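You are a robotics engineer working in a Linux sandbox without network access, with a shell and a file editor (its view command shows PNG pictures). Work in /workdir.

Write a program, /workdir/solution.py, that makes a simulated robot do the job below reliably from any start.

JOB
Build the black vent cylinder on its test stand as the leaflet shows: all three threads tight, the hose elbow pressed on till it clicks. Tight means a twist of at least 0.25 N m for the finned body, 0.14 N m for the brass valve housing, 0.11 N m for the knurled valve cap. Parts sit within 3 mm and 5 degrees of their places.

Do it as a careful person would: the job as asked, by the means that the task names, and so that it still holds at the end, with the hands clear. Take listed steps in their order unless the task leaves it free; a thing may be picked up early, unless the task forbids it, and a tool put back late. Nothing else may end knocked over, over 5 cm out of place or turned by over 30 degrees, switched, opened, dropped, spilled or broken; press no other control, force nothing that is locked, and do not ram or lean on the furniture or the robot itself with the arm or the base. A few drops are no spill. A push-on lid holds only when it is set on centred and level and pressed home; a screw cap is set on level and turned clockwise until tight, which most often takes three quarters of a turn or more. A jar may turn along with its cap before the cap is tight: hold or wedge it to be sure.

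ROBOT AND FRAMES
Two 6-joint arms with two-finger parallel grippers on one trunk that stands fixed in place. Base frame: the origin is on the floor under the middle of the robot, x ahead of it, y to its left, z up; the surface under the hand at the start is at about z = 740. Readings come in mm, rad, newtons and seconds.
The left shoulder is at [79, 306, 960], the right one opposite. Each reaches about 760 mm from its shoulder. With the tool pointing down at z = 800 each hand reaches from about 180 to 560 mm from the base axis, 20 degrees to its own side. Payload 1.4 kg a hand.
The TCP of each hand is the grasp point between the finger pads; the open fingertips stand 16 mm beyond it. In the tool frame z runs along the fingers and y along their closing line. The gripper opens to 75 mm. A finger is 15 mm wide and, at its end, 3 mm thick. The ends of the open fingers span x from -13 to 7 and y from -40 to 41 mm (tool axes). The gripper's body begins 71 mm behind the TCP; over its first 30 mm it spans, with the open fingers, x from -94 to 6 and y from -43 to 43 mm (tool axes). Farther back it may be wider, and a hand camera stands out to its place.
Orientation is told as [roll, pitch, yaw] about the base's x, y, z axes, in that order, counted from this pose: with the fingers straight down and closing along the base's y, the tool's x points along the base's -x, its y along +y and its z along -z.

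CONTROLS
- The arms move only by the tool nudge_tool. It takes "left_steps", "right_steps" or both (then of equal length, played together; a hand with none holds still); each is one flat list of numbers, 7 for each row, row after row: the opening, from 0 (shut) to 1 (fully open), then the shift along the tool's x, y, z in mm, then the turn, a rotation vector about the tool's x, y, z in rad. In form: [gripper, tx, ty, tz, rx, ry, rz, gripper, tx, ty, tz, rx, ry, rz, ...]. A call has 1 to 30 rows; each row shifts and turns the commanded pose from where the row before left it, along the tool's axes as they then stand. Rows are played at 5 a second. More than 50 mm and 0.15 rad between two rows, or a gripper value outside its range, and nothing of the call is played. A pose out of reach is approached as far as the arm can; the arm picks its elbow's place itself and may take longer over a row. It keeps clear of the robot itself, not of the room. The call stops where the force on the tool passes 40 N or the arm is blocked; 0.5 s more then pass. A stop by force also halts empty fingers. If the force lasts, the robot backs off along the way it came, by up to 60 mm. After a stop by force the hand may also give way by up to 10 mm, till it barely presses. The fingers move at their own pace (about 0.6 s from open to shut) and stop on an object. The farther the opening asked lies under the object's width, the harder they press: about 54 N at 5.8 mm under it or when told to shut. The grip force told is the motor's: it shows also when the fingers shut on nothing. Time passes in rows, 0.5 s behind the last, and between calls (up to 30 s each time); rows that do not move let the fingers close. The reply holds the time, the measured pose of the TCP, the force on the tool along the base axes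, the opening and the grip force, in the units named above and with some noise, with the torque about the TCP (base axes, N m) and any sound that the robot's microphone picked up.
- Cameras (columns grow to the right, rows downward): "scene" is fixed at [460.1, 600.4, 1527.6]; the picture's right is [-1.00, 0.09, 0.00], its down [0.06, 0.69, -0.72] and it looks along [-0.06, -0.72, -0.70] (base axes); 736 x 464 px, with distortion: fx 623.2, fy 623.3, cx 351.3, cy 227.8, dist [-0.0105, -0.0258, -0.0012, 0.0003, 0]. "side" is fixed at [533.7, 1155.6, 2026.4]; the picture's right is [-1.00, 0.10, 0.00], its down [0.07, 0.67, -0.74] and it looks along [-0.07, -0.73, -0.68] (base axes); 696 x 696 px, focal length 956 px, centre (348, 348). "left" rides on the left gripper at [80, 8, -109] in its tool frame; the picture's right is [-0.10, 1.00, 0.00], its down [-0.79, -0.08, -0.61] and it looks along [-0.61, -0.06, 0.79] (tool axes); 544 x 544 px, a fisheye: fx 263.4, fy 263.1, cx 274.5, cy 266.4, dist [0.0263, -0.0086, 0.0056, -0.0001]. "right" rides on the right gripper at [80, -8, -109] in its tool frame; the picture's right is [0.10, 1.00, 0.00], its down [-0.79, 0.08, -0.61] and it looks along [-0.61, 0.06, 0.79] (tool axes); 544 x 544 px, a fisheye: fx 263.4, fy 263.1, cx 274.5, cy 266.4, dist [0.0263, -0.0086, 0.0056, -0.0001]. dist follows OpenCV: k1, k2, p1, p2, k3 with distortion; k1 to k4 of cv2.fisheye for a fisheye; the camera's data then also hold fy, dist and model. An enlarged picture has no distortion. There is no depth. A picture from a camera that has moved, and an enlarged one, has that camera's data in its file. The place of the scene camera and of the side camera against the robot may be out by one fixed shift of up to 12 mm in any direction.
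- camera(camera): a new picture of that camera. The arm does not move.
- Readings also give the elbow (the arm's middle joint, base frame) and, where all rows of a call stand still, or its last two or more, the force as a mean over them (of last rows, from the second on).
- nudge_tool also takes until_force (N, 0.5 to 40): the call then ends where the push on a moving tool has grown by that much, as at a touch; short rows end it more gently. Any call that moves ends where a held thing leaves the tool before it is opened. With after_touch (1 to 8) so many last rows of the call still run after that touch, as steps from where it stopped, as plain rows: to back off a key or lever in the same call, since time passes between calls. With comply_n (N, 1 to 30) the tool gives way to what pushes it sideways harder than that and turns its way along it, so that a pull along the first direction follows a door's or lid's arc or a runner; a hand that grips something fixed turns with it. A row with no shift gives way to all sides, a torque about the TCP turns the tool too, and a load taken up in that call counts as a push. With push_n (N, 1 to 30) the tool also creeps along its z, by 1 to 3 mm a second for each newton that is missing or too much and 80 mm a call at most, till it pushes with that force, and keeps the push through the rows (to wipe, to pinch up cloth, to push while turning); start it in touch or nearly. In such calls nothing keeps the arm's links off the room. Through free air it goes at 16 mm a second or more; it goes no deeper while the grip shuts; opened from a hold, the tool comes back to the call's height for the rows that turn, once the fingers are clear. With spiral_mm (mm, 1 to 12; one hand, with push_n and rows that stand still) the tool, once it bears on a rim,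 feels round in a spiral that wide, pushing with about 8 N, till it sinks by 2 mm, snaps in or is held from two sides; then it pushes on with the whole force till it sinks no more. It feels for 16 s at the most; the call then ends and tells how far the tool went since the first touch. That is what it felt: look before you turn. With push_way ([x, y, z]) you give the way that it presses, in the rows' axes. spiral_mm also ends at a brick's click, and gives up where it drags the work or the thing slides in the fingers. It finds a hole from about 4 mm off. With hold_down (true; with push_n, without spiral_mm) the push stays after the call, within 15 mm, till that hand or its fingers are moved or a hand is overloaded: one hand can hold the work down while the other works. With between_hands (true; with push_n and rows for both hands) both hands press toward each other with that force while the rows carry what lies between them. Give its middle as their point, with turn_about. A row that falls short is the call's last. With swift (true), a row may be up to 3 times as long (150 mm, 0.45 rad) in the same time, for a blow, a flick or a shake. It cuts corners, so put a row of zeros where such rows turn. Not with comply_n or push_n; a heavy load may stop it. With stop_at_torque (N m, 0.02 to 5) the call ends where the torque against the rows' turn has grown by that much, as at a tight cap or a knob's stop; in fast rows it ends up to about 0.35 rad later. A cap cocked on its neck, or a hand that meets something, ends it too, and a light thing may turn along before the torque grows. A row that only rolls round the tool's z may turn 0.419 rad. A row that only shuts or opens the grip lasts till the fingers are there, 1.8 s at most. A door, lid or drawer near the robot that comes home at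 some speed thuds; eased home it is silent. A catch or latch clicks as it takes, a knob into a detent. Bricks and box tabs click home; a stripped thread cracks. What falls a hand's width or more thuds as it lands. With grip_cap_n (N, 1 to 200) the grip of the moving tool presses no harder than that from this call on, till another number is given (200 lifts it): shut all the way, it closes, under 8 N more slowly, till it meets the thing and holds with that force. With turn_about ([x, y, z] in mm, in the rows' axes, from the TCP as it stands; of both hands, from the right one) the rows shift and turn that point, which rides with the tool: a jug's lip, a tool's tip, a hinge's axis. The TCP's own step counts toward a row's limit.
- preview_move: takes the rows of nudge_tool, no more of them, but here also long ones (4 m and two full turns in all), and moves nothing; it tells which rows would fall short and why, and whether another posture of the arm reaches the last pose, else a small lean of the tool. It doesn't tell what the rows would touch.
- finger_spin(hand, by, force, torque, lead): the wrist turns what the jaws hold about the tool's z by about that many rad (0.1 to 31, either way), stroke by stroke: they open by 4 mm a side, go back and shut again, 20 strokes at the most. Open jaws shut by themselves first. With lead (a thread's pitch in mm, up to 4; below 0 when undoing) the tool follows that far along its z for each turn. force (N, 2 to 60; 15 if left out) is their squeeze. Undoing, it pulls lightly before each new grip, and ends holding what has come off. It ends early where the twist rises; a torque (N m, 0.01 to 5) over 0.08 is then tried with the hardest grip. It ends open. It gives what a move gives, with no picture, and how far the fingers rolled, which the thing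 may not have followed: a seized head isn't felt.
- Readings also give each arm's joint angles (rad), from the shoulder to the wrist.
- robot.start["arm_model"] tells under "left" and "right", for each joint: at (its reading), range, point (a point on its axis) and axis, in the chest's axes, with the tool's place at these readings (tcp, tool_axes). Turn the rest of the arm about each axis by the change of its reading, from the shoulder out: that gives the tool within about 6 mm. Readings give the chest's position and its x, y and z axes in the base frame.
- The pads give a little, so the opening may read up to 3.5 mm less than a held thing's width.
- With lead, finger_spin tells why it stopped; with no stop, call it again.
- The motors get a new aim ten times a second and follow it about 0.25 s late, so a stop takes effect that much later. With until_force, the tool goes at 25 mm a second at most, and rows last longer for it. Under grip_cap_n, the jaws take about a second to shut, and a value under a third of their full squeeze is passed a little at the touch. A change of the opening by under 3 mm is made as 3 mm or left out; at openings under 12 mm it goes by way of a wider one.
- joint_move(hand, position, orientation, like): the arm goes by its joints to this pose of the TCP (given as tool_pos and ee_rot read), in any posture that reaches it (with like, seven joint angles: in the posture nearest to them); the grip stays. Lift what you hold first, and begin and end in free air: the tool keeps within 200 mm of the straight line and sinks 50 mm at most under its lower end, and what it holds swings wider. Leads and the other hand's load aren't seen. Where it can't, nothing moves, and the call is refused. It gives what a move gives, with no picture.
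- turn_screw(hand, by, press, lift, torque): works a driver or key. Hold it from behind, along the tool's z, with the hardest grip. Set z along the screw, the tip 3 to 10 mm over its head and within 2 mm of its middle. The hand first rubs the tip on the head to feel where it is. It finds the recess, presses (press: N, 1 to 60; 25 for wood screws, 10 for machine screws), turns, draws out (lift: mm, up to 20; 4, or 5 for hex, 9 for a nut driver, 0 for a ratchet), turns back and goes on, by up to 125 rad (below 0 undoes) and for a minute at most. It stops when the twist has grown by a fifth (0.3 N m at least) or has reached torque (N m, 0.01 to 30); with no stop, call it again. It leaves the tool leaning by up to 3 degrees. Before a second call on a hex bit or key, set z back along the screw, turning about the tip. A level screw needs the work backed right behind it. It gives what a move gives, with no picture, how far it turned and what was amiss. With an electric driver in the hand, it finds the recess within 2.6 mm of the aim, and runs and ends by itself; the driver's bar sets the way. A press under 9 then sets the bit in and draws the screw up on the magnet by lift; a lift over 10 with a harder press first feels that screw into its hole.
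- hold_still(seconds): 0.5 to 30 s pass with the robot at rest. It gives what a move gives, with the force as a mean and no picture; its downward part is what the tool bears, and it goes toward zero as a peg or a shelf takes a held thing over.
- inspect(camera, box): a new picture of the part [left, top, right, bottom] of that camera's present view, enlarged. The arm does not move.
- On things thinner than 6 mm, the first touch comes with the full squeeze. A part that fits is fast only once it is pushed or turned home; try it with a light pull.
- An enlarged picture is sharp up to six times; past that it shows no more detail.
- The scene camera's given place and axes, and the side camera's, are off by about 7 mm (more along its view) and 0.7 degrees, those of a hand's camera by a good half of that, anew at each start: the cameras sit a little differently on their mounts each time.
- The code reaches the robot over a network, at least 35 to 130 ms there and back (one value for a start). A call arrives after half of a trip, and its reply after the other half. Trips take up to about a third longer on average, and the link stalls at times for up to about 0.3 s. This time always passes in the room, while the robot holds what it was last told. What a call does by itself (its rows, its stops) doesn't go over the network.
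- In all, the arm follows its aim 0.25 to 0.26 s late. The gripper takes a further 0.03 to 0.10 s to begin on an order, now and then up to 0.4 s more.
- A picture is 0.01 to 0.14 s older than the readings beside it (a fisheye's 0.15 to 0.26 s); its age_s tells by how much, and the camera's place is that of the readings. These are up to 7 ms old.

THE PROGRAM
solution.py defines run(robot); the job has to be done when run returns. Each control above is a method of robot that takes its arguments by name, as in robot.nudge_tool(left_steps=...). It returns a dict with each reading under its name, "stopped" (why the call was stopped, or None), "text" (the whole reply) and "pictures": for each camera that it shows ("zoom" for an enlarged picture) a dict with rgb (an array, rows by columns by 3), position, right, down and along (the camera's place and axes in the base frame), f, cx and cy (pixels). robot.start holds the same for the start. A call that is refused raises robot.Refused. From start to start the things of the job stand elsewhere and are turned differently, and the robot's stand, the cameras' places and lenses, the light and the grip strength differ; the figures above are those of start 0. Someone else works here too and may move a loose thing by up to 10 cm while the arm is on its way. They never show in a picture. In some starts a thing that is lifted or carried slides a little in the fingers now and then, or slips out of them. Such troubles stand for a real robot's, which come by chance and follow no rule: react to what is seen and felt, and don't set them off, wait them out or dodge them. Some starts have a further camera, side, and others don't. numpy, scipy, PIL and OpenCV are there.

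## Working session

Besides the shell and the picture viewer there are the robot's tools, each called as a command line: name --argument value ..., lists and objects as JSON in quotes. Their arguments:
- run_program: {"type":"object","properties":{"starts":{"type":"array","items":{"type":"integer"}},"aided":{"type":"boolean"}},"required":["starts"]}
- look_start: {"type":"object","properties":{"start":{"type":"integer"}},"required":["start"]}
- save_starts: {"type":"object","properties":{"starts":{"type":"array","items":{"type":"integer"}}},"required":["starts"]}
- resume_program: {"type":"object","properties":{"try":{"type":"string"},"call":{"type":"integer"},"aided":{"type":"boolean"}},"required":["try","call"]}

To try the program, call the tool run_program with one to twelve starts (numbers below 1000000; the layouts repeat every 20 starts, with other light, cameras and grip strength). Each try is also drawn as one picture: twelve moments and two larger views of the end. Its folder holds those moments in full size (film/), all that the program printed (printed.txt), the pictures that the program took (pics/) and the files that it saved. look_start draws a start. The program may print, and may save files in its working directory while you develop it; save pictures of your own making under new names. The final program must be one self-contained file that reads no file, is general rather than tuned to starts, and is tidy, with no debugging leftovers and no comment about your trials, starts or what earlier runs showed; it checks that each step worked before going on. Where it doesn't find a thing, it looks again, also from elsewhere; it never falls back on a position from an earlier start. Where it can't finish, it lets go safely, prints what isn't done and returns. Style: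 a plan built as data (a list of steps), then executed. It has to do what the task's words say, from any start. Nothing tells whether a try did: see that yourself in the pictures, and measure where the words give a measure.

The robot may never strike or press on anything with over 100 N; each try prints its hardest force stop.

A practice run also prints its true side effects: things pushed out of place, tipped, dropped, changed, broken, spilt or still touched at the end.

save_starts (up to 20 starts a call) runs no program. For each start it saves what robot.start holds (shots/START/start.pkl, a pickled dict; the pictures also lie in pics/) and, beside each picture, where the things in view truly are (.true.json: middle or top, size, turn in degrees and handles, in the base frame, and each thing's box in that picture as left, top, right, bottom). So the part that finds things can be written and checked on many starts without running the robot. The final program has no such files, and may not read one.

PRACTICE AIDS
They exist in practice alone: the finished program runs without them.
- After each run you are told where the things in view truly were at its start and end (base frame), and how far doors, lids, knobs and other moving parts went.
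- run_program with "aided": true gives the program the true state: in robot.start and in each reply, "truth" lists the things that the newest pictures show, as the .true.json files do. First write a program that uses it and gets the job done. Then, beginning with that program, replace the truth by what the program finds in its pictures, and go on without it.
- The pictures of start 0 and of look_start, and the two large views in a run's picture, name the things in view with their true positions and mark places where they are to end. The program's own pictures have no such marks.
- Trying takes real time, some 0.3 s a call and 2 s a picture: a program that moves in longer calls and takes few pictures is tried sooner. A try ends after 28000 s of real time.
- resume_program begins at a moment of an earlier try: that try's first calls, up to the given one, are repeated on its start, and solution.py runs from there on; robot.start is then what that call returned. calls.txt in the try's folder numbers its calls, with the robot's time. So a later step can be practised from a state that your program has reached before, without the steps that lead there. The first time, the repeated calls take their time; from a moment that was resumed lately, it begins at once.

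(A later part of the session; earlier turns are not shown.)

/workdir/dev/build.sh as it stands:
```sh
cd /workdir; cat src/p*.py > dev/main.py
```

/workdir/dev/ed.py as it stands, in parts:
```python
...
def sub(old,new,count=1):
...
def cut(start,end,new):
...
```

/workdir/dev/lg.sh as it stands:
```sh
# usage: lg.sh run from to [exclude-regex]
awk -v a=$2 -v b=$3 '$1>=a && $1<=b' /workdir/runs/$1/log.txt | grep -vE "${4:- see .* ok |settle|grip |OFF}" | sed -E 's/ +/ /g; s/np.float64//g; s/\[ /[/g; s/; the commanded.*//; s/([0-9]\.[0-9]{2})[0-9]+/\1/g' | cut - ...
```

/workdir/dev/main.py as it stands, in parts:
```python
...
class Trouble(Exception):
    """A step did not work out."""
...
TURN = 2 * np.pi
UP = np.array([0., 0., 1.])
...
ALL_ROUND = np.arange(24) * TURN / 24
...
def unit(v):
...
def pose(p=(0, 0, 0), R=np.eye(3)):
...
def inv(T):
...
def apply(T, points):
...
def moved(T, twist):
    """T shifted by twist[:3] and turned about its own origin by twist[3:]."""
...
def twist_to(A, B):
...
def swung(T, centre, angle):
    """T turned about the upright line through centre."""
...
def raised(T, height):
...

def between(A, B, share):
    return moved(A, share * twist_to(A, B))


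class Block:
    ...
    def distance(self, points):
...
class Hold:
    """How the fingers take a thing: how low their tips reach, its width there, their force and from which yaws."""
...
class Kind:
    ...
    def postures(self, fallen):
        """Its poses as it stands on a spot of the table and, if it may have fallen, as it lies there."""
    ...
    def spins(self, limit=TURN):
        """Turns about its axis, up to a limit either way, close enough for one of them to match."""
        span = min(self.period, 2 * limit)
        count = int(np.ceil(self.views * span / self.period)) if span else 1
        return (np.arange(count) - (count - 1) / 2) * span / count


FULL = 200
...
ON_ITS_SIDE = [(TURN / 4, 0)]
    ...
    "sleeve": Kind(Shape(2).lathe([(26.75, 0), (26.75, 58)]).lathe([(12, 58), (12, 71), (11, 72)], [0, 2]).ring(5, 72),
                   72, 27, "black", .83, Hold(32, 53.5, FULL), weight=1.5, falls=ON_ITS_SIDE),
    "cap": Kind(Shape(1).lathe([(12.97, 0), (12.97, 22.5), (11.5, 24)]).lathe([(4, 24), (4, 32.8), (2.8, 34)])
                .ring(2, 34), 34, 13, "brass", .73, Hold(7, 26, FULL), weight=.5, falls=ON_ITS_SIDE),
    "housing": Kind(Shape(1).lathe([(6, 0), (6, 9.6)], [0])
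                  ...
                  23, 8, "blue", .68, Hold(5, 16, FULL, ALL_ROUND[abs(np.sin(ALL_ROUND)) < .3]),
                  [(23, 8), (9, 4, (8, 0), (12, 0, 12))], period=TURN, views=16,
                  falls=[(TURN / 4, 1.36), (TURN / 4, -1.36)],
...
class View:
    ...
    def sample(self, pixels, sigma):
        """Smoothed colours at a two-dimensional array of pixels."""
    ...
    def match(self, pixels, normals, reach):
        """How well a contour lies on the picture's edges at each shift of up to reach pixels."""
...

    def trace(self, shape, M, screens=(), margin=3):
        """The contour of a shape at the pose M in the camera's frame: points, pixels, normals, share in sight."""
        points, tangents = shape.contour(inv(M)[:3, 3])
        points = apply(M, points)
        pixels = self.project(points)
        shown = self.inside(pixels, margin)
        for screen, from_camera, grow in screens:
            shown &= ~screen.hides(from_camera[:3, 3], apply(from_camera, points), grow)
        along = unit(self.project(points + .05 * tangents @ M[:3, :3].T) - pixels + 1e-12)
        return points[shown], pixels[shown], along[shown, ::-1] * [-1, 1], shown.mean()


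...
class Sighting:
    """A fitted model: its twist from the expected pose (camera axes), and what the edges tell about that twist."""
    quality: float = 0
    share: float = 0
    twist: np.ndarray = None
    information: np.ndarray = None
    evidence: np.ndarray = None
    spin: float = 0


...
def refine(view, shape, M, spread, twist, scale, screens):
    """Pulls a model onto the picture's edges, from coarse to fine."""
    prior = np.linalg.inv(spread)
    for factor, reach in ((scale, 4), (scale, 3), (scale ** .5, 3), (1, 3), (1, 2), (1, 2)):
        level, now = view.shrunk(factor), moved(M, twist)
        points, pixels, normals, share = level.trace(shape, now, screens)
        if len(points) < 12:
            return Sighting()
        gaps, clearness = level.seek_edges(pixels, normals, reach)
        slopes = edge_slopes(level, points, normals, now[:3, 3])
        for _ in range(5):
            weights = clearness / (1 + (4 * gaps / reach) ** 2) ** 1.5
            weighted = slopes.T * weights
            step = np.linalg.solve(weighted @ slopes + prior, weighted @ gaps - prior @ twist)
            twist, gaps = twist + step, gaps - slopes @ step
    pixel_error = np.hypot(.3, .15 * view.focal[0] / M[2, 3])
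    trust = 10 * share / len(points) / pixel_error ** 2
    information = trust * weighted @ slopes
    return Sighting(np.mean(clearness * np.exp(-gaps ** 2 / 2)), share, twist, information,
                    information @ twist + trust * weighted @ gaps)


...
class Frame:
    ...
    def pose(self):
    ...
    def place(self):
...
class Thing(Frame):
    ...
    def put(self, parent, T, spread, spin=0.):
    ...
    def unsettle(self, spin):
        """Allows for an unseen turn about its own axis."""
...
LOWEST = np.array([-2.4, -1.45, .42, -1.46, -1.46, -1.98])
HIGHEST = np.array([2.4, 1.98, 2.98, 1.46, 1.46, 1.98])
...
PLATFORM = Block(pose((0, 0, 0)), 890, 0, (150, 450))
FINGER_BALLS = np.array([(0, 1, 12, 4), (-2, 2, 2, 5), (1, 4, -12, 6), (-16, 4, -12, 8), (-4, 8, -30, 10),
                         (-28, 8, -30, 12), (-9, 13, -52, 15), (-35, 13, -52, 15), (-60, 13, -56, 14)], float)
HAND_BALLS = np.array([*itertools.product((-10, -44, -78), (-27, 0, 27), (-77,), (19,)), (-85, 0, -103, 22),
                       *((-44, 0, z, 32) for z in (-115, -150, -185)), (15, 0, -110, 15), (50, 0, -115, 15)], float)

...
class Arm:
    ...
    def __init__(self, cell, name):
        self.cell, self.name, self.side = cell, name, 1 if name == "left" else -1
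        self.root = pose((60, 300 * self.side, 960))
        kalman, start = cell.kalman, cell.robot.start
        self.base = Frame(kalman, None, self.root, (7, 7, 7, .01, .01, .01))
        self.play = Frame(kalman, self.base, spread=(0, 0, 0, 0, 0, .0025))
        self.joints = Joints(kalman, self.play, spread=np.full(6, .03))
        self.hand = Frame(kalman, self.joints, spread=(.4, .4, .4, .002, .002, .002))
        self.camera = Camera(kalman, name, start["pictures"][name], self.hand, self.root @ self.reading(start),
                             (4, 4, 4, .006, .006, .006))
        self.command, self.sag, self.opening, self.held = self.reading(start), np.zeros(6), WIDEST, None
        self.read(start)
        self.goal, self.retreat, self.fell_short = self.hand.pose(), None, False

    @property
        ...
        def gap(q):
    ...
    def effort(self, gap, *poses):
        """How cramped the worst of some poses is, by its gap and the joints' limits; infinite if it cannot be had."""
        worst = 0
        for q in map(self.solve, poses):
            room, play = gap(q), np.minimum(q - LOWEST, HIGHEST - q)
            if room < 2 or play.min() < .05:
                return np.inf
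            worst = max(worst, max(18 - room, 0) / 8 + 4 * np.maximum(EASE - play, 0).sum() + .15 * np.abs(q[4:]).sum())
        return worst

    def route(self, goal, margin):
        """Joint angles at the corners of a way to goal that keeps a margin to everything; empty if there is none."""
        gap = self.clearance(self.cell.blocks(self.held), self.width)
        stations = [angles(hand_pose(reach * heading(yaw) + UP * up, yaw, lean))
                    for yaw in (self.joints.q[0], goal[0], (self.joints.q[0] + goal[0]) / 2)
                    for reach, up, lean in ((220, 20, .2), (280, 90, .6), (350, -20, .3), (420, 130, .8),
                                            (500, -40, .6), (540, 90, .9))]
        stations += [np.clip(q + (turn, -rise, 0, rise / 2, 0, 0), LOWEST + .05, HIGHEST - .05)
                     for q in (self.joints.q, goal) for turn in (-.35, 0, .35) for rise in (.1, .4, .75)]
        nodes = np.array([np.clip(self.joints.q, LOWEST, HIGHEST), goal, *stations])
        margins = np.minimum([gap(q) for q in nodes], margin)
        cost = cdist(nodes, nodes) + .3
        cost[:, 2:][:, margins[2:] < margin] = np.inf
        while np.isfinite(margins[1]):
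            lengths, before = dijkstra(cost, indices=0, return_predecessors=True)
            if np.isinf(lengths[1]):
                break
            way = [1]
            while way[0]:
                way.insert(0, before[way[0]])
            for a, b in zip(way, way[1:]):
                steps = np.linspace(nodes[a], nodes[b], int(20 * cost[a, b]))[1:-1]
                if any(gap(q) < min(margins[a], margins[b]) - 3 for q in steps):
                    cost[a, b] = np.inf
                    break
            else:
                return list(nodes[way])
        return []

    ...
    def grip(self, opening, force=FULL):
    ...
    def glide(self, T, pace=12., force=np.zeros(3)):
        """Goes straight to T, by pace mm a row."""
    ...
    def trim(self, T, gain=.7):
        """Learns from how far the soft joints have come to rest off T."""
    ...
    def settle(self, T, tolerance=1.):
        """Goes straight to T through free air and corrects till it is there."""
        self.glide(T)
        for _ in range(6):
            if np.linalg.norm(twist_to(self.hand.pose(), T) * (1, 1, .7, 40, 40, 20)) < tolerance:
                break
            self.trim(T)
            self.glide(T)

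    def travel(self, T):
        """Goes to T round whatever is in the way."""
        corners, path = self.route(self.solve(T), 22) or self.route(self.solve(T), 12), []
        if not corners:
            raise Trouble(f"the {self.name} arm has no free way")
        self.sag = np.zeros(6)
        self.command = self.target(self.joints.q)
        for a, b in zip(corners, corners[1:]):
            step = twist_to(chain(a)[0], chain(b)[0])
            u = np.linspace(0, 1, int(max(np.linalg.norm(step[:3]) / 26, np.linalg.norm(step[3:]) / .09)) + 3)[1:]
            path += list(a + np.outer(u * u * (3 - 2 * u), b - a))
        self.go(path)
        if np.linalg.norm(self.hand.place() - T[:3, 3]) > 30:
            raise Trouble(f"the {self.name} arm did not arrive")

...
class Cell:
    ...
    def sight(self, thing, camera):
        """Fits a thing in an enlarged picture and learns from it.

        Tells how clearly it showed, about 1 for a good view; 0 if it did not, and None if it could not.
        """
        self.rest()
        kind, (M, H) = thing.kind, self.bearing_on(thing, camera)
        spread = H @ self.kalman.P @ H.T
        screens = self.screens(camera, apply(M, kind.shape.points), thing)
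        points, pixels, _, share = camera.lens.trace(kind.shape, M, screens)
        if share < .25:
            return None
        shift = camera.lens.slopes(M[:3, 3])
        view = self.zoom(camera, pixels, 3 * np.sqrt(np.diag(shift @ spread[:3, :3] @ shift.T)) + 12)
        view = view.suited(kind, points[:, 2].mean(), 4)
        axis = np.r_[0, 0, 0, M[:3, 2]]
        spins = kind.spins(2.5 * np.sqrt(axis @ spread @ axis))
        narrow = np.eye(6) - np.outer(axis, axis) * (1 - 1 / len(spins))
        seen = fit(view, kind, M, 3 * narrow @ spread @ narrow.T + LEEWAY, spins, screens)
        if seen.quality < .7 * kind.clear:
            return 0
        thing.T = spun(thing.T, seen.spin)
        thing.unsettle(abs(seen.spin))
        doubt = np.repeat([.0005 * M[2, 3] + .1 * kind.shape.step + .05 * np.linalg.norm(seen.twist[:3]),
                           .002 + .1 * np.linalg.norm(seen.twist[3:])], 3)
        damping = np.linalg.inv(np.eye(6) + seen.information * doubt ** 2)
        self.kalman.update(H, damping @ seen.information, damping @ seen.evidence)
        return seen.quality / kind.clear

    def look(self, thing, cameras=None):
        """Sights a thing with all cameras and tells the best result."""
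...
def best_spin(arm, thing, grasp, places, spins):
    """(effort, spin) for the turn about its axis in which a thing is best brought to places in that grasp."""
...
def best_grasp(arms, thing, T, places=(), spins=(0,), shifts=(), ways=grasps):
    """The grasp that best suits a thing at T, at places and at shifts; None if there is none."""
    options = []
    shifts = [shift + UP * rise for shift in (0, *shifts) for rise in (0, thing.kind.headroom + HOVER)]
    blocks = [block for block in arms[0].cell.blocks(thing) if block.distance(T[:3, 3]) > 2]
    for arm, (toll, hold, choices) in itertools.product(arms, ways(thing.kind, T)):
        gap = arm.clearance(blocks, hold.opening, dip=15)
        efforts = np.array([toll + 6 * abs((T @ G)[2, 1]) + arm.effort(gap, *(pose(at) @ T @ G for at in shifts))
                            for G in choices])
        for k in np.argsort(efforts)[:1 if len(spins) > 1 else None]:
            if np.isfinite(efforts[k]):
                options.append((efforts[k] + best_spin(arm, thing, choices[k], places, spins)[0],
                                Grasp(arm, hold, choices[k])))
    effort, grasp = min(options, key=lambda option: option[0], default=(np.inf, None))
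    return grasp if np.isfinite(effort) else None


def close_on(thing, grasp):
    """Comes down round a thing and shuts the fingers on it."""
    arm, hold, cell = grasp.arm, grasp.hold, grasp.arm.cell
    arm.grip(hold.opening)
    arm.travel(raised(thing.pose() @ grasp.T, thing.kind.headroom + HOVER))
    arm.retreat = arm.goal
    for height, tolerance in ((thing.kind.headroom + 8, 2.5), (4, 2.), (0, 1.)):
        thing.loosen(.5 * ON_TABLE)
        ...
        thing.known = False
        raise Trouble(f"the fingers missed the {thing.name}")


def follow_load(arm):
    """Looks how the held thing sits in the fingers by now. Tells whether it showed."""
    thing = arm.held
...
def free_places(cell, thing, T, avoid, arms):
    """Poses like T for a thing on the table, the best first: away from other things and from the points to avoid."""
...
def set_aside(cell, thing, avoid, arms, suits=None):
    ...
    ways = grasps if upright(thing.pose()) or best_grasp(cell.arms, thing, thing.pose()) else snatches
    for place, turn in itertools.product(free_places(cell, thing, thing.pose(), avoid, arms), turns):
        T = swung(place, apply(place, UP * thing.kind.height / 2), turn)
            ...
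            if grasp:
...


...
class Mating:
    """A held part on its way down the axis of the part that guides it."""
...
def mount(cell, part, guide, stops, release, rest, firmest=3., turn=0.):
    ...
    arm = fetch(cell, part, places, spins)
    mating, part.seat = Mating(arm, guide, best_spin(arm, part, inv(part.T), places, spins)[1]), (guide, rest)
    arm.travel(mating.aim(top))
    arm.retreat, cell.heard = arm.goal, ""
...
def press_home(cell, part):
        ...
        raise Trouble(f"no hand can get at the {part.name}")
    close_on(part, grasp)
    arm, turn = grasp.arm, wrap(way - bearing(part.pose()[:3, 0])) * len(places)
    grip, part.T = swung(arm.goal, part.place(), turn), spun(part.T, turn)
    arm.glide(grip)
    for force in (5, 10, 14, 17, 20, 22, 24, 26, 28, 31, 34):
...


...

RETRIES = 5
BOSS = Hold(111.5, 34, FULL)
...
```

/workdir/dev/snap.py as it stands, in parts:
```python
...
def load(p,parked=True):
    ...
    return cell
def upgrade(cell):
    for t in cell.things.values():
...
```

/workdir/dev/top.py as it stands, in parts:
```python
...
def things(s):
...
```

View /workdir/tmp/a.png

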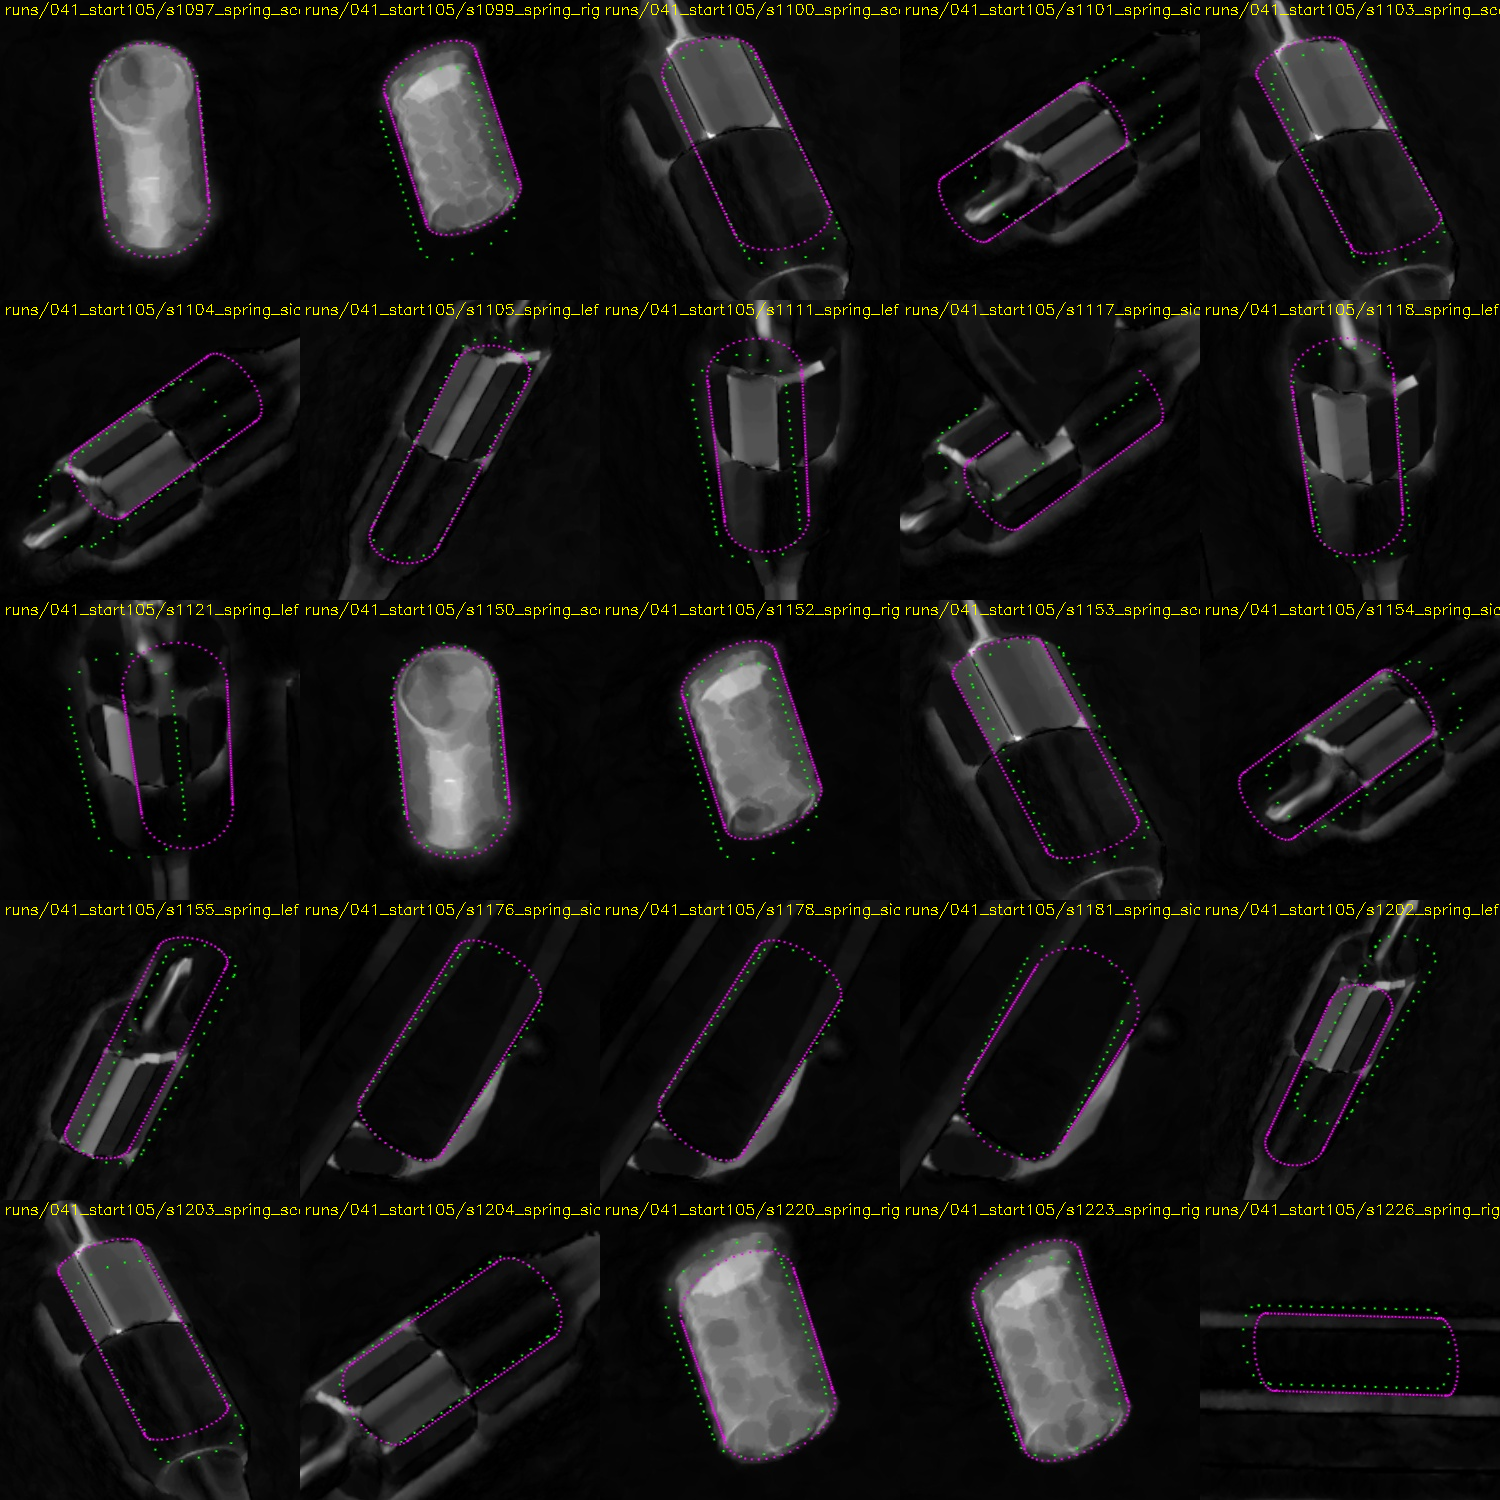

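```bash
cd /workdir; cp -r src tmp/src_041; cd dev; python - <<'EOF'
from ed import *
# platform berth for the gripper's body
sub('''HAND_BALLS = np.array([*itertools.product((-10, -44, -78), (-27, 0, 27), (-77,), (19,)), (-85, 0, -103, 22),
''','''PALM = list(itertools.product((-10, -44, -78), (-27, 0, 27), (-77,)))
HAND_BALLS = np.array([*((*point, 19) for point in PALM), (-85, 0, -103, 22),
''')
sub('''        """How cramped the worst of some poses is, by its gap and the joints' limits; infinite if it cannot be had."""
        worst = 0
        for q in map(self.solve, poses):
            room, play = gap(q), np.minimum(q - LOWEST, HIGHEST - q)
            if room < 2 or play.min() < .05:
                return np.inf
''','''        """How cramped the worst of some poses is, by its gap and the joints' limits; infinite if it cannot be had."""
        worst = 0
        for T, q in zip(poses, map(self.solve, poses)):
            room, play = gap(q), np.minimum(q - LOWEST, HIGHEST - q)
            if room < 2 or play.min() < .05:
                return np.inf
            room = min(room, PLATFORM.distance(apply(T, PALM)).min() - SELF_GUARD)
''')
sub('''FINGER_BALLS = np.array([(0, 1''','''SELF_GUARD = 54    # the robot may keep the palm as far as this from its own platform
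FINGER_BALLS = np.array([(0, 1''')
# settle
cut('''        self.glide(T)
        for _ in range(6):''','''    def travel(''','''        sag = self.sag
        self.glide(T)
        for _ in range(6):
            if self.fell_short or np.linalg.norm(twist_to(self.hand.pose(), T) * (1, 1, .7, 40, 40, 20)) < tolerance:
                break
            self.trim(T)
            self.glide(T)
        if np.linalg.norm(self.hand.place() - T[:3, 3]) > 10:
            self.sag = sag
            raise Trouble(f"the {self.name} hand does not get to its place")

''')
# setbacks
sub('''        self.goal, self.retreat, self.fell_short = self.hand.pose(), None, False
''','''        self.goal, self.retreat, self.fell_short, self.failed_grasps = self.hand.pose(), None, False, []
''')
sub('''    def route(self, goal, margin):''','''    def misgivings(self, T):
        """The toll on a grasp that is like some that have failed."""
        return 1.5 * sum(np.linalg.norm(twist_to(G, T) * (1, 1, 1, 90, 90, 90)) < 45 for G in self.failed_grasps)

    def route(self, goal, margin):''')
sub('''        efforts = np.array([toll + 6 * abs((T @ G)[2, 1]) + arm.effort(gap, *(pose(at) @ T @ G for at in shifts))
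                            for G in choices])
''','''        efforts = toll + np.array([arm.effort(gap, *(pose(at) @ G for at in shifts)) + 6 * abs(G[2, 1])
                                   + arm.misgivings(G) for G in T @ choices])
''')
sub('''    arm.grip(hold.opening)
    arm.travel(raised(thing.pose() @ grasp.T''','''    arm.failed_grasps.append(thing.pose() @ grasp.T)
    arm.grip(hold.opening)
    arm.travel(raised(thing.pose() @ grasp.T''')
sub('''        raise Trouble(f"the fingers missed the {thing.name}")


def follow_load''','''        raise Trouble(f"the fingers missed the {thing.name}")
    arm.failed_grasps.pop()


def follow_load''')
# elbow spin at mating
sub('''    mating, part.seat = Mating(arm, guide, best_spin(arm, part, inv(part.T), places, spins)[1]), (guide, rest)
''','''    effort, spin = best_spin(arm, part, inv(part.T), places, spins)
    if np.isinf(effort):
        _, spin = best_spin(arm, part, inv(part.T), places, spin + np.linspace(-.3, .3, 7))
    mating, part.seat = Mating(arm, guide, spin), (guide, rest)
''')
# spins
sub('''count = int(np.ceil(self.views * span / self.period)) if span else 1''','''count = int(np.ceil(self.views * span / self.period)) // 2 * 2 + 1 if span else 1''')
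sub('period=TURN, views=16,','period=TURN, views=48,')
sub('''    close_on(part, grasp)
    arm, turn =''','''    close_on(part, grasp)
    part.unsettle(.1)
    cell.look(part, [grasp.arm.camera, *cell.cameras])
    arm, turn =''')
# nose-down postures
sub('''Hold(32, 53.5, FULL), weight=1.5, falls=ON_ITS_SIDE),''','''Hold(32, 53.5, FULL), weight=1.5, falls=[*ON_ITS_SIDE, (2.42, 0)]),''')
sub('''Hold(7, 26, FULL), weight=.5, falls=ON_ITS_SIDE),''','''Hold(7, 26, FULL), weight=.5, falls=[*ON_ITS_SIDE, (2.28, 0)]),''')
sub('''def between(A, B, share):''','''def levelled(T):
    """T with its z tipped up to level, if that points down."""
    return moved(T, np.r_[0, 0, 0, unit(np.cross(T[:3, 2], UP) + 1e-9) * np.arcsin(max(-T[2, 2], 0))])


def between(A, B, share):''')
sub('free_places(cell, thing, thing.pose(), avoid, arms), turns)','free_places(cell, thing, levelled(thing.pose()), avoid, arms), turns)')
# spring prominence
sub('''    def trace(self, shape, M, screens=(), margin=3):''','''    def prominence(self, pixels):
        """Along how much of a contour the picture is brighter within than without, from .25 to 1."""
        middle = pixels.mean(0)
        inner, outer = self.sample(middle + np.multiply.outer((.7, 1.3), pixels - middle), .7).mean(2)
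        return .25 + .75 * np.mean(inner > 1.15 * outer)

    def trace(self, shape, M, screens=(), margin=3):''')
sub('''    evidence: np.ndarray = None
''','''    evidence: np.ndarray = None
    pixels: np.ndarray = None
''')
sub('''information @ twist + trust * weighted @ gaps)''','''information @ twist + trust * weighted @ gaps, pixels)''')
sub('''        return seen.quality / kind.clear
''','''        return seen.quality / kind.clear * (view.prominence(seen.pixels) if kind.grain else 1)
''')
sub('RETRIES = 5','RETRIES = 6')
EOF
cd ..; sh dev/build.sh; awk 'length>120' dev/main.py; cat dev/plan.py; cat tmp/stub_041.py; ls runs/041_start105/pics | head -5;  ls runs/041_start105/pics | wc -l; df -h . | tail -1; nproc
```

```text
import sys,pickle,time,os;sys.path.insert(0,'dev')
os.environ['OMP_NUM_THREADS']=os.environ['OPENBLAS_NUM_THREADS']='1'
from main import *
from top import things
from mont import mont
np.set_printoptions(precision=0,suppress=True)
class R: pass
def make(s):
    r=R();r.start=pickle.load(open(f'shots/{s}/start.pkl','rb'));cell=Cell(r)
    for n,t in things(s).items():
        if n in cell.things:
            th=cell.things[n];th.put(None,spun(pose((*t['centre'][:2],740+th.kind.lift)),np.radians(t['yaw'])),np.zeros(6))
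    cell.outline=np.vstack([apply(t.pose(),t.kind.shape.points) for t in cell.others()]);cell.bounds=ConvexHull(cell.outline[:,:2]).equations
    for a in cell.arms:
        a.joints.q=a.solve(lookout(a,*LOOKOUTS[0]));a.joints.correct(0)
    return cell
def lean(G): return np.arccos(-G[2,2])
if __name__=='__main__':
  ims=[];k=.29
  for s in (map(int,sys.argv[1:]) if sys.argv[1:] else range(20)):
    t0=time.time();cell=make(s);out=[]
    im=np.full((265,400,3),255,np.uint8);px=lambda p:np.int32(np.c_[200-p[:,1]*k,262-p[:,0]*k])
    def draw(t,c): cv2.polylines(im,[cv2.convexHull(px(apply(t.pose(),t.kind.shape.points)))],True,c,1)
    for t in cell.others(): draw(t,(0,0,0))
    for it in range(6):
        way,bl=way_to_site(cell)
        if len(way)<3: break
        for t in sorted(bl,key=lambda t:-t.kind.height):
            for spot in free_places(cell,t,t.pose(),way,[min(cell.arms,key=lambda a:a.reach(t.place()))]):
                spot=spot[:3,3];c=best_grasp(cell.arms,t,t.pose(),[pose(spot+UP*h) for h in (0,45)],ALL_ROUND)
                if c: break
            out.append('MOVE '+t.name+('' if c else ' FAIL'));cv2.polylines(im,[px(np.array([t.place(),spot]))],False,(255,0,0));t.T=pose(spot);draw(t,(255,0,0))
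        if not bl:
            c=best_grasp(cell.arms,cell.stand,cell.stand.pose(),shifts=way[::-4]-way[0]);out.append('drag %d %s'%(10*len(way),c and (c.arm.name[0],"%.1f"%lean(c.T))))
            cell.stand.T=pose(way[-1]-way[0])@cell.stand.T;cv2.polylines(im,[px(way)],False,(0,0,255));draw(cell.stand,(0,0,255))
    cv2.polylines(im,[cv2.convexHull(px(cell.outline))],True,(0,200,0),1)
    out.append('r %d %d |'%tuple(a.reach(cell.stand.place()) for a in cell.arms))
    for skill,A in sum((m for _,m in PLAN),[]):
        if skill is mount:
            p,g=cell.things[A['part']],cell.things[A['guide']]
            places=[g.axis.pose()@spun(pose(UP*z),-a) for z,a in ((A['stops'][0]+HOVER,0),(A['release'],0),(A['release'],A.get('turn',0)))]
            c=best_grasp(cell.arms,p,p.pose(),places,[bearing(cell.stand.pose()[:3,0])] if p.name=='elbow' else ALL_ROUND);out.append(p.name[:2]+(':%s%.1f'%(c.arm.name[0],lean(c.T)) if c else ':RELAY' if best_grasp(cell.arms,p,p.pose()) else ':NONE'))
            if p.kind.lift: cell.fixtures.append(Block(p.pose(),26,28,at=-UP*22))
            p.put(g.axis,spun(pose(UP*A['rest']),bearing(cell.stand.pose()[:3,0])),np.zeros(6));cell.stack.append(p)
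        if skill is press_home:
            c=best_grasp([cell.nearest_arm(p)],p,p.pose());out.append('P%.1f/%d'%(lean(c.T),c.hold.width) if c else 'NOPRESS')
        if skill is screw:
            p=cell.things[A['part']]
            try: t,l,a,b,y=plan_strokes(cell,p,A['hold'],cell.things[A['braced']]);out.append('[%s%.1f %.1f %.1f]'%(t.name[0],l,b-a,y-t.other.facing(p.place())))
            except Trouble: out.append('[NOSCREW]')
            p.T=pose(UP*A['home'])
    print(s,' '.join(out),'%.0fs'%(time.time()-t0));cv2.putText(im,str(s),(3,255),0,.5,(0,0,0),1);cv2.rectangle(im,(0,0),(399,264),0,1);ims.append(im)
  mont(ims,4,'tmp/a.png')
import sys;sys.path.insert(0,'/workdir/dev')
from debug import *
def run(robot):
    s=int(os.getcwd().split('start')[-1]);S['cap']=2000
    drops={118:dict(sleeve='top',washer='lift',body='lift',housing='top',poppet='top'),105:dict(housing='travel',poppet='travel',spring='travel',cap='travel',elbow='top')}.get(s)
    if drops: chaos(drops)
    play(robot)
000_left.json
000_left.png
000_right.json
000_right.png
000_scene.json
2328
/dev/vda        252G   17G   65G  21% /
2
```

```bash
cd /workdir; (python dev/plan.py 0 1 2 3 4 5 6 7 8 9 > tmp/p0.txt 2>&1 &) ; python dev/plan.py 10 11 12 13 14 15 16 17 18 19 > tmp/p1.txt 2>&1; sleep 15; cat tmp/p0.txt tmp/p1.txt
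```

```text
0 r 464 387 | sl:l0.3 wa:l0.6 bo:r0.7 [r0.2 3.2 -0.6] ho:r0.3 [r0.2 2.8 -0.6] po:r0.4 sp:r0.4 ca:r0.3 [r0.3 2.4 -0.6] el:r0.5 P0.5/16 5s
1 r 615 475 | sl:r0.5 wa:l0.7 bo:r0.7 [r0.4 2.0 0.2] ho:r0.4 [r0.4 1.6 -0.0] po:r0.5 sp:r0.5 ca:r0.5 [r0.5 1.8 -0.0] el:RELAY P0.6/16 4s
2 drag 50 ('r', '0.3') r 558 414 | sl:l0.5 wa:l0.5 bo:r0.6 [r0.2 2.8 -0.0] ho:r0.5 [r0.2 2.2 -0.0] po:l0.8 sp:r0.6 ca:r0.4 [r0.3 2.0 -0.0] el:RELAY P0.6/16 6s
3 MOVE housing drag 240 ('r', '0.8') r 554 420 | sl:r0.3 wa:r0.4 bo:l0.8 [r0.2 2.8 -0.0] ho:r0.3 [r0.2 2.2 -0.0] po:r0.4 sp:r0.4 ca:r0.4 [r0.4 2.0 -0.0] el:RELAY P0.5/16 6s
4 MOVE sleeve drag 180 ('r', '0.9') r 616 482 | sl:r0.5 wa:l1.0 bo:r0.5 [r0.4 2.0 -0.0] ho:r0.5 [r0.5 1.6 -0.0] po:r0.5 sp:r0.7 ca:r0.6 [r0.5 1.6 -0.0] el:r0.8 P0.6/16 5s
5 r 344 539 | sl:l0.3 wa:l0.3 bo:l0.1 [l0.2 3.2 -0.0] ho:l0.3 [l0.2 2.8 -0.0] po:l0.3 sp:r0.7 ca:l0.6 [l0.2 2.4 -0.0] el:r0.8 P0.6/16 5s
6 drag 60 ('l', '0.4') r 482 568 | sl:l0.3 wa:l0.3 bo:l0.4 [l0.4 2.0 -0.3] ho:r0.8 [l0.5 1.8 -0.0] po:l0.5 sp:r0.8 ca:l0.6 [l0.5 1.6 -0.0] el:l0.8 P0.7/16 6s
7 r 332 513 | sl:l0.2 wa:l0.3 bo:l0.3 [l0.2 3.2 0.3] ho:l0.3 [l0.2 2.8 -0.0] po:l0.4 sp:r0.6 ca:r0.6 [l0.2 2.8 -0.0] el:r0.8 P0.5/16 6s
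8 drag 70 ('l', '0.3') r 385 583 | sl:r0.8 wa:l0.3 bo:l0.3 [l0.2 3.2 0.3] ho:l0.5 [l0.2 2.4 -0.0] po:l0.6 sp:r0.9 ca:l0.3 [l0.3 2.4 -0.0] el:l0.6 P0.5/16 6s
9 drag 110 ('l', '0.3') r 465 414 | sl:r0.4 wa:l0.5 bo:l0.3 [r0.2 2.8 -0.6] ho:l0.4 [r0.2 2.4 -0.6] po:l0.5 sp:r0.4 ca:r0.4 [r0.5 2.4 -0.6] el:r0.5 P0.7/16 7s
10 r 322 514 | sl:l0.2 wa:l0.3 bo:l0.3 [l0.2 3.2 0.3] ho:l0.3 [l0.2 2.8 0.0] po:r0.6 sp:r0.6 ca:l0.3 [l0.2 2.8 0.0] el:r0.9 P0.5/16 4s
11 drag 130 ('l', '0.3') r 305 649 | sl:l0.3 wa:l0.3 bo:l0.3 [l0.2 3.2 -0.3] ho:l0.3 [l0.1 3.0 -0.0] po:l0.3 sp:l0.3 ca:l0.3 [l0.2 2.8 -0.0] el:RELAY P0.4/32 5s
12 drag 90 ('l', '0.3') r 449 599 | sl:l0.3 wa:l0.3 bo:l0.5 [l0.3 2.4 -0.0] ho:l0.8 [l0.4 2.0 -0.0] po:l0.5 sp:r0.9 ca:l0.5 [l0.5 1.8 -0.0] el:RELAY P0.5/32 5s
13 drag 130 ('r', '0.5') r 504 423 | sl:l0.3 wa:l0.3 bo:l0.6 [r0.2 2.8 -0.3] ho:r0.6 [r0.3 1.8 0.3] po:r0.5 sp:r0.8 ca:r0.4 [r0.4 1.8 0.3] el:r0.5 P0.5/16 6s
14 MOVE spring drag 120 ('l', '0.3') r 335 569 | sl:l0.1 wa:l0.3 bo:l0.3 [l0.2 3.2 -0.0] ho:r0.9 [l0.2 2.8 -0.0] po:r0.8 sp:l0.3 ca:l0.3 [l0.2 2.8 -0.0] el:l0.7 P0.4/16 7s
15 MOVE sleeve MOVE poppet drag 240 ('l', '0.8') r 419 537 | sl:l0.3 wa:l0.3 bo:l0.4 [l0.2 2.8 -0.0] ho:l0.6 [l0.2 2.2 -0.0] po:l0.4 sp:r0.7 ca:l0.4 [l0.3 2.0 -0.0] el:r0.8 P0.5/16 6s
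16 drag 120 ('r', '0.3') r 463 445 | sl:l0.8 wa:l0.3 bo:l0.3 [r0.3 2.4 0.6] ho:l0.4 [r0.4 1.4 0.6] po:r0.4 sp:l0.5 ca:l0.5 [r0.4 1.6 0.6] el:r0.5 P0.5/16 6s
17 drag 60 ('l', '0.3') r 442 566 | sl:l0.1 wa:l0.3 bo:l0.3 [l0.3 2.4 -0.5] ho:l0.5 [l0.4 2.0 -0.0] po:r0.8 sp:l0.8 ca:r0.9 [l0.4 2.0 -0.0] el:RELAY P0.5/16 5s
18 drag 100 ('l', '0.3') r 475 607 | sl:l0.3 wa:l0.3 bo:l0.3 [l0.4 2.0 -0.0] ho:r0.9 [l0.4 1.8 -0.0] po:l0.5 sp:l0.5 ca:l1.0 [l0.5 1.8 -0.0] el:r1.0 P0.6/32 5s
19 drag 80 ('r', '0.3') r 560 421 | sl:r0.3 wa:r0.3 bo:r0.3 [r0.2 2.8 -0.0] ho:r0.3 [r0.2 2.2 -0.0] po:r0.4 sp:r0.4 ca:r0.4 [r0.4 2.0 -0.0] el:r0.8 P0.5/32 6s
```

```bash
cd /workdir; cat > dev/t25.py <<'EOF'
import cv2,glob,numpy as np,re
good=[];bad=[]
for d in sorted(glob.glob('/workdir/runs/04[01]_start*')):
    for l in open(d+'/log.txt'):
        m=re.match(r'\s*(\d+)\s+\d+\s+see spring\s+(\w+)\s+ok.*err \[(.*)\]',l)
        if not m: continue
        e=np.linalg.norm(np.array(m[3].split(),float));f=d+'/s%04d_spring_%s_ok.jpg'%(int(m[1]),m[2]);im=cv2.imread(f)
        if im is None: continue
        im=im.astype(np.float32);mag=(im[...,2]-im[...,1])>60;p=np.argwhere(mag)[:,::-1].astype(np.float32)
        if len(p)<10: continue
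        g=np.sqrt(cv2.medianBlur(np.uint8(im.min(2)),5)/2+10).astype(np.float32);c=p.mean(0)
        i,o=cv2.remap(g,np.float32(c+np.multiply.outer((.7,1.3),p-c)),None,cv2.INTER_LINEAR,borderMode=cv2.BORDER_REPLICATE)
        (good if e<20 else bad).append((np.mean(i>1.15*o),int(m[1]),f[14:]))
print(len(good),np.percentile([g[0] for g in good],[0,1,5,25,50]));print('survey',np.percentile([g[0] for g in good if g[1]<330],[0,1,5,25,50]))
print(len(bad),np.percentile([g[0] for g in bad],[25,50,75,95,100]));print(sorted(good)[:8]);print(sorted(bad)[-5:])
EOF
python dev/t25.py
```

```text
763 [0.28571429 0.71972575 0.86565277 0.9953157  1.        ]
survey [0.52835052 0.88383648 0.99814028 1.         1.        ]
69 [0.30183221 0.43572779 0.53585271 0.82588171 0.98980747]
[(np.float64(0.2857142857142857), 1229, '040_start44/s1229_spring_scene_ok.jpg'), (np.float64(0.4012158054711246), 987, '040_start48/s0987_spring_scene_ok.jpg'), (np.float64(0.4859437751004016), 924, '040_start40/s0924_spring_scene_ok.jpg'), (np.float64(0.5283505154639175), 148, '040_start44/s0148_spring_side_ok.jpg'), (np.float64(0.5923566878980892), 1250, '040_start54/s1250_spring_side_ok.jpg'), (np.float64(0.6027397260273972), 1578, '041_start105/s1578_spring_scene_ok.jpg'), (np.float64(0.6303501945525292), 995, '040_start50/s0995_spring_side_ok.jpg'), (np.float64(0.7078384798099763), 931, '040_start40/s0931_spring_side_ok.jpg')]
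[(np.float64(0.775), 1507, '041_start105/s1507_spring_left_ok.jpg'), (np.float64(0.859802847754655), 1479, '041_start105/s1479_spring_scene_ok.jpg'), (np.float64(0.8630009319664492), 1486, '041_start105/s1486_spring_scene_ok.jpg'), (np.float64(0.9878318584070797), 1518, '041_start105/s1518_spring_side_ok.jpg'), (np.float64(0.9898074745186863), 1515, '041_start105/s1515_spring_side_ok.jpg')]
```

```bash
cd /workdir; grep "close_on" runs/041_start57/log.txt | cut -c1-100; sed -i "s/S\['cap'\]=2000/S['cap']=2100/" tmp/stub_041.py; cp tmp/stub_041.py solution.py; rm -f tmp/STOP; cat > dev/t26.py <<'EOF'
from snap import *
cell=load('041_start118/step02');t=cell.things['sleeve'];g=cell.stand
places=[g.axis.pose()@pose(UP*z) for z in (85,22.5)]
P=t.kind.postures(True);print(len(P),apply(P[30],UP*36))
for T in P[25::3]:
    T=pose((561,61,740))@T;t.put(None,T,np.zeros(6));t0=time.time()
    a=best_grasp(cell.arms,t,T);b=best_grasp(cell.arms,t,T,places,ALL_ROUND)
    L=free_places(cell,t,levelled(T),[g.place()],cell.arms)
    n=sum(bool(best_grasp(cell.arms,t,T,[swung(L[0],L[0][:3,3],x)])) for x in ALL_ROUND[::4])
    print(T[:3,2],bool(a),bool(b),L[0][:3,2:].T.ravel(),n,'%.1f'%(time.time()-t0))
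EOF
cd dev; python t26.py
```

```text
 147    79 >> close_on ('left', 'stand', 'lean 0.30 r 483 w 39')
 201   137 >> close_on ('right', 'sleeve', 'lean 0.85 r 645 w 54')
 227   173 TROUBLE in close_on the fingers missed the sleeve
 245   190 >> close_on ('left', 'sleeve', 'lean 0.30 r 183 w 54')
 252   204 TROUBLE in close_on the sleeve is no longer where it was
 270   216 >> close_on ('right', 'sleeve', 'lean 0.80 r 565 w 54')
 405   290 >> close_on ('left', 'sleeve', 'lean 0.30 r 317 w 54')
 517   398 >> close_on ('left', 'washer', 'lean 0.30 r 473 w 53')
 621   480 >> close_on ('left', 'body', 'lean 0.30 r 290 w 58')
 905   789 >> close_on ('left', 'housing', 'lean 1.46 r 397 w 26')
1202  1135 >> close_on ('right', 'poppet', 'lean 0.80 r 519 w 5')
1361  1282 >> close_on ('left', 'spring', 'lean 0.85 r 658 w 10')
1451  1362 >> close_on ('right', 'cap', 'lean 0.90 r 436 w 26')
1695  1644 >> close_on ('left', 'elbow', 'lean 0.30 r 433 w 32')
1741  1691 >> close_on ('left', 'elbow', 'lean 0.50 r 316 w 16')
1829  1769 >> close_on ('left', 'elbow', 'lean 0.50 r 458 w 16')
49 [ 0.    0.   34.29]
Traceback (most recent call last):
  File "/workdir/dev/t26.py", line 7, in <module>
    a=best_grasp(cell.arms,t,T);b=best_grasp(cell.arms,t,T,places,ALL_ROUND)
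  File "/workdir/dev/main.py", line 1377, in best_grasp
    + arm.misgivings(G) for G in T @ choices])
      ~~~~~~~~~~~~~~^^^
  File "/workdir/dev/main.py", line 882, in misgivings
    return 1.5 * sum(np.linalg.norm(twist_to(G, T) * (1, 1, 1, 90, 90, 90)) < 45 for G in self.failed_grasps)
                                                                                          ^^^^^^^^^^^^^^^^^^
AttributeError: 'Arm' object has no attribute 'failed_grasps'
```

```bash
cd /workdir/dev; sed -i "s/^def upgrade(cell):/def upgrade(cell):\n    for a in cell.arms: a.__dict__.setdefault('failed_grasps',[])/" snap.py; python t26.py; sh lg.sh 041_start57 190 440 | head -50; sh lg.sh 041_start57 860 906 | tail; python - <<'EOF'
from top import things
import os;os.chdir('/workdir')
for n,t in things(17).items(): print(n,t['centre'])
EOF
```

```text
49 [ 0.    0.   34.29]
[ 0.66  0.   -0.75] True False [  1.     0.     0.   324.    -0.   766.75] 0 1.2
[ 0.47  0.47 -0.75] True False [  0.71   0.71  -0.   334.54 -25.46 766.75] 0 1.1
[ 0.    0.66 -0.75] True False [ -0.     1.     0.   360.   -36.   766.75] 4 0.9
[-0.47  0.47 -0.75] True False [ -0.71   0.71   0.   385.46 -25.46 766.75] 5 0.8
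[-0.66  0.   -0.75] True False [ -1.    -0.     0.   396.     0.   766.75] 5 1.3
[-0.47 -0.47 -0.75] True False [ -0.71  -0.71   0.   385.46  25.46 766.75] 6 1.2
[-0.   -0.66 -0.75] True False [  0.    -1.     0.   360.    36.   766.75] 4 0.9
[ 0.47 -0.47 -0.75] True False [  0.71  -0.71   0.   334.54  25.46 766.75] 0 0.8
 192 137 >> mount sleeve cpu 21
 201 137 >> close_on ('right', 'sleeve', 'lean 0.85 r 645 w 54')
 211 160 ! right hand out of reach, approached as far as the arm can: row 2 (row 2: the arm would meet the robot's body; short by 9.0 mm and 0.0 rad)
 212 160 ! right hand out of reach, approached as far as the arm can: row 1 (row 1: the arm would meet the robot's body; short by 37.0 mm and 0.01 rad)
 213 161 ! right hand out of reach, approached as far as the arm can: row 1 (row 1: the arm would meet the robot's body; short by 31.0 mm and 0.01 rad)
 214 162 ! right hand out of reach, approached as far as the arm can: row 1 (row 1: the arm would meet the robot's body; short by 37.0 mm and 0.01 rad)
 215 163 ! right hand out of reach, approached as far as the arm can: row 1 (row 1: the arm would meet the robot's body; short by 38.0 mm and 0.03 rad)
 216 164 ! right hand out of reach, approached as far as the arm can: row 1 (row 1: the arm would meet the robot's body; short by 44.0 mm and 0.03 rad)
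 217 165 ! right hand out of reach, approached as far as the arm can: row 1 (row 1: the arm would meet the robot's body; short by 46.0 mm and 0.03 rad)
 220 167 ! right hand out of reach, approached as far as the arm can: row 1 (row 1: the arm would meet the robot's body; short by 48.0 mm and 0.03 rad)
 221 168 ! right hand out of reach, approached as far as the arm can: row 1 (row 1: the arm would meet the robot's body; short by 31.0 mm and 0.03 rad)
 222 169 ! right hand out of reach, approached as far as the arm can: row 1 (row 1: the arm would meet the robot's body; short by 36.0 mm and 0.03 rad)
 223 169 ! right hand out of reach, approached as far as the arm can: row 1 (row 1: the arm would meet the robot's body; short by 33.0 mm and 0.03 rad)
 224 170 ! right hand out of reach, approached as far as the arm can: row 1 (row 1: the arm would meet the robot's body; short by 32.0 mm and 0.03 rad)
 225 171 ! right hand out of reach, approached as far as the arm can: row 1 (row 1: the arm would meet the robot's body; short by 34.0 mm and 0.03 rad)
 226 172 ! right hand out of reach, approached as far as the arm can: row 1 (row 1: the arm would meet the robot's body; short by 34.0 mm and 0.03 rad)
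 227 173 TROUBLE in close_on the fingers missed the sleeve
 227 173 TROUBLE in pick the fingers missed the sleeve
 227 173 TROUBLE in mount the fingers missed the sleeve
 227 173 >> recover 
 229 176 ! right hand out of reach, approached as far as the arm can: row 2 (row 2: the arm would meet the robot's body; short by 38.0 mm and 0.03 rad)
 233 188 TROUBLE in recover the right arm did not arrive
 233 188 >> recover 
 234 190 >> mount sleeve cpu 27
 245 190 < suppose sleeve scene [234.4 308.9 740. ] [0. 0. 1.] 1.09
 245 190 FIND sleeve True [234.9 309.4 739.8] [-0. 0. 1.] err [1.9 -1.6 -0.2] cpu 2.3
 245 190 >> close_on ('left', 'sleeve', 'lean 0.30 r 183 w 54')
 249 204 see sleeve left NO q=0.04 sh=1.00 d2=4 w2=1 [1.7 1.8 1.3 0. 0.1 -0. ] err [-9.1 73.4 -0.2]
 250 204 see sleeve scene NO q=0.04 sh=0.91 d2=1 w2=0 [0.6 0.6 -0.5 0.2 -0.1 0.1] err [-9.1 73.4 -0.2]
 251 204 see sleeve side NO q=0.11 sh=0.83 d2=24 w2=6 [-4.2 1.4 0.3 0.1 0.1 -0.2] err [-9.1 73.4 -0.2]
 252 204 see sleeve left NO q=0.04 sh=1.00 d2=4 w2=1 [1.9 1.6 1.4 -0. 0. -0.1] err [-9.1 73.4 -0.2]
 252 204 TROUBLE in close_on the sleeve is no longer where it was
 252 204 TROUBLE in pick the sleeve is no longer where it was
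 252 204 TROUBLE in mount the sleeve is no longer where it was
 252 204 >> recover 
 257 215 >> mount sleeve cpu 33
 270 216 < suppose sleeve scene [246.3 235.6 740. ] [0. 0. 1.] 1.10
 270 216 FIND sleeve True [245.5 234.3 740. ] [0. 0. 1.] err [1.5 -1.7 -0. ] cpu 2.2
 270 216 >> close_on ('right', 'sleeve', 'lean 0.80 r 565 w 54')
 280 237 ! right hand out of reach, approached as far as the arm can: row 3 (row 3: the arm would meet the robot's body; short by 4.0 mm and 0.0 rad)
 281 238 ! right hand out of reach, approached as far as the arm can: row 1 (row 1: the arm would meet the robot's body; short by 22.0 mm and 0.01 rad)
 282 238 ! right hand out of reach, approached as far as the arm can: row 1 (row 1: the arm would meet the robot's body; short by 34.0 mm and 0.0 rad)
 283 239 ! right hand out of reach, approached as far as the arm can: row 1 (row 1: the arm would meet the robot's body; short by 24.0 mm and 0.0 rad)
 284 240 ! right hand out of reach, approached as far as the arm can: row 1 (row 1: the arm would meet the robot's body; short by 34.0 mm and 0.01 rad)
 285 241 ! right hand out of reach, approached as far as the arm can: row 1 (row 1: the arm would meet the robot's body; short by 36.0 mm and 0.03 rad)
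 286 242 ! right hand out of reach, approached as far as the arm can: row 1 (row 1: the arm would meet the robot's body; short by 41.0 mm and 0.03 rad)
 289 244 ! right hand out of reach, approached as far as the arm can: row 1 (row 1: the arm would meet the robot's body; short by 42.0 mm and 0.03 rad)
 290 245 ! right hand out of reach, approached as far as the arm can: row 1 (row 1: the arm would meet the robot's body; short by 45.0 mm and 0.05 rad)
 291 246 ! right hand out of reach, approached as far as the arm can: row 1 (row 1: the arm would meet the robot's body; short by 47.0 mm and 0.05 rad)
 292 246 ! right hand out of reach, approached as far as the arm can: row 1 (row 1: the arm would meet the robot's body; short by 46.0 mm and 0.05 rad)
 874 777 < seated body [-0. 0.1 62.3] [-0.2 -0. ]
 874 777 >> mount housing cpu 72
 880 789 see housing left NO q=0.26 sh=1.00 d2=1 w2=1 [1.4 -0.1 0.4 0.3 -0.4 0.2] err [-0.5 -3.8 0. ]
 881 789 see housing right NO q=0.41 sh=1.00 d2=10 w2=5 [-0.7 1.1 2.9 -0.7 1.5 -1. ] err [-0.5 -3.8 0. ]
 882 789 see housing scene NO q=0.25 sh=1.00 d2=1 w2=1 [-0.2 0.4 -0.1 0.1 -0.5 -0.4] err [-0.5 -3.8 0. ]
 883 789 see housing side NO q=0.44 sh=0.98 d2=5 w2=4 [0.8 -0.1 -0.3 -0.5 -0.8 -1.7] err [-0.5 -3.8 0. ]
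 905 789 < suppose housing scene [386.7 83.3 753.9] [-0.5 -0.9 0. ] 1.00
 905 789 FIND housing True [386.3 86.1 758.7] [-0.4 -0.9 -0.3] err [1.6 -4.2 -0.7] cpu 1.3
 905 789 >> close_on ('left', 'housing', 'lean 1.46 r 397 w 26')
stand [507.0, 154.0, 770.0]
sleeve [238.0, 321.0, 776.0]
washer [523.0, 301.0, 764.0]
poppet [558.0, -137.0, 753.0]
spring [431.0, -233.0, 751.0]
body [337.0, 262.0, 801.0]
housing [362.0, 132.0, 759.0]
cap [495.0, -231.0, 757.0]
elbow [373.0, 17.0, 751.0]
board [445.0, -105.0, 753.0]
rest [523.0, 301.0, 753.0]
```

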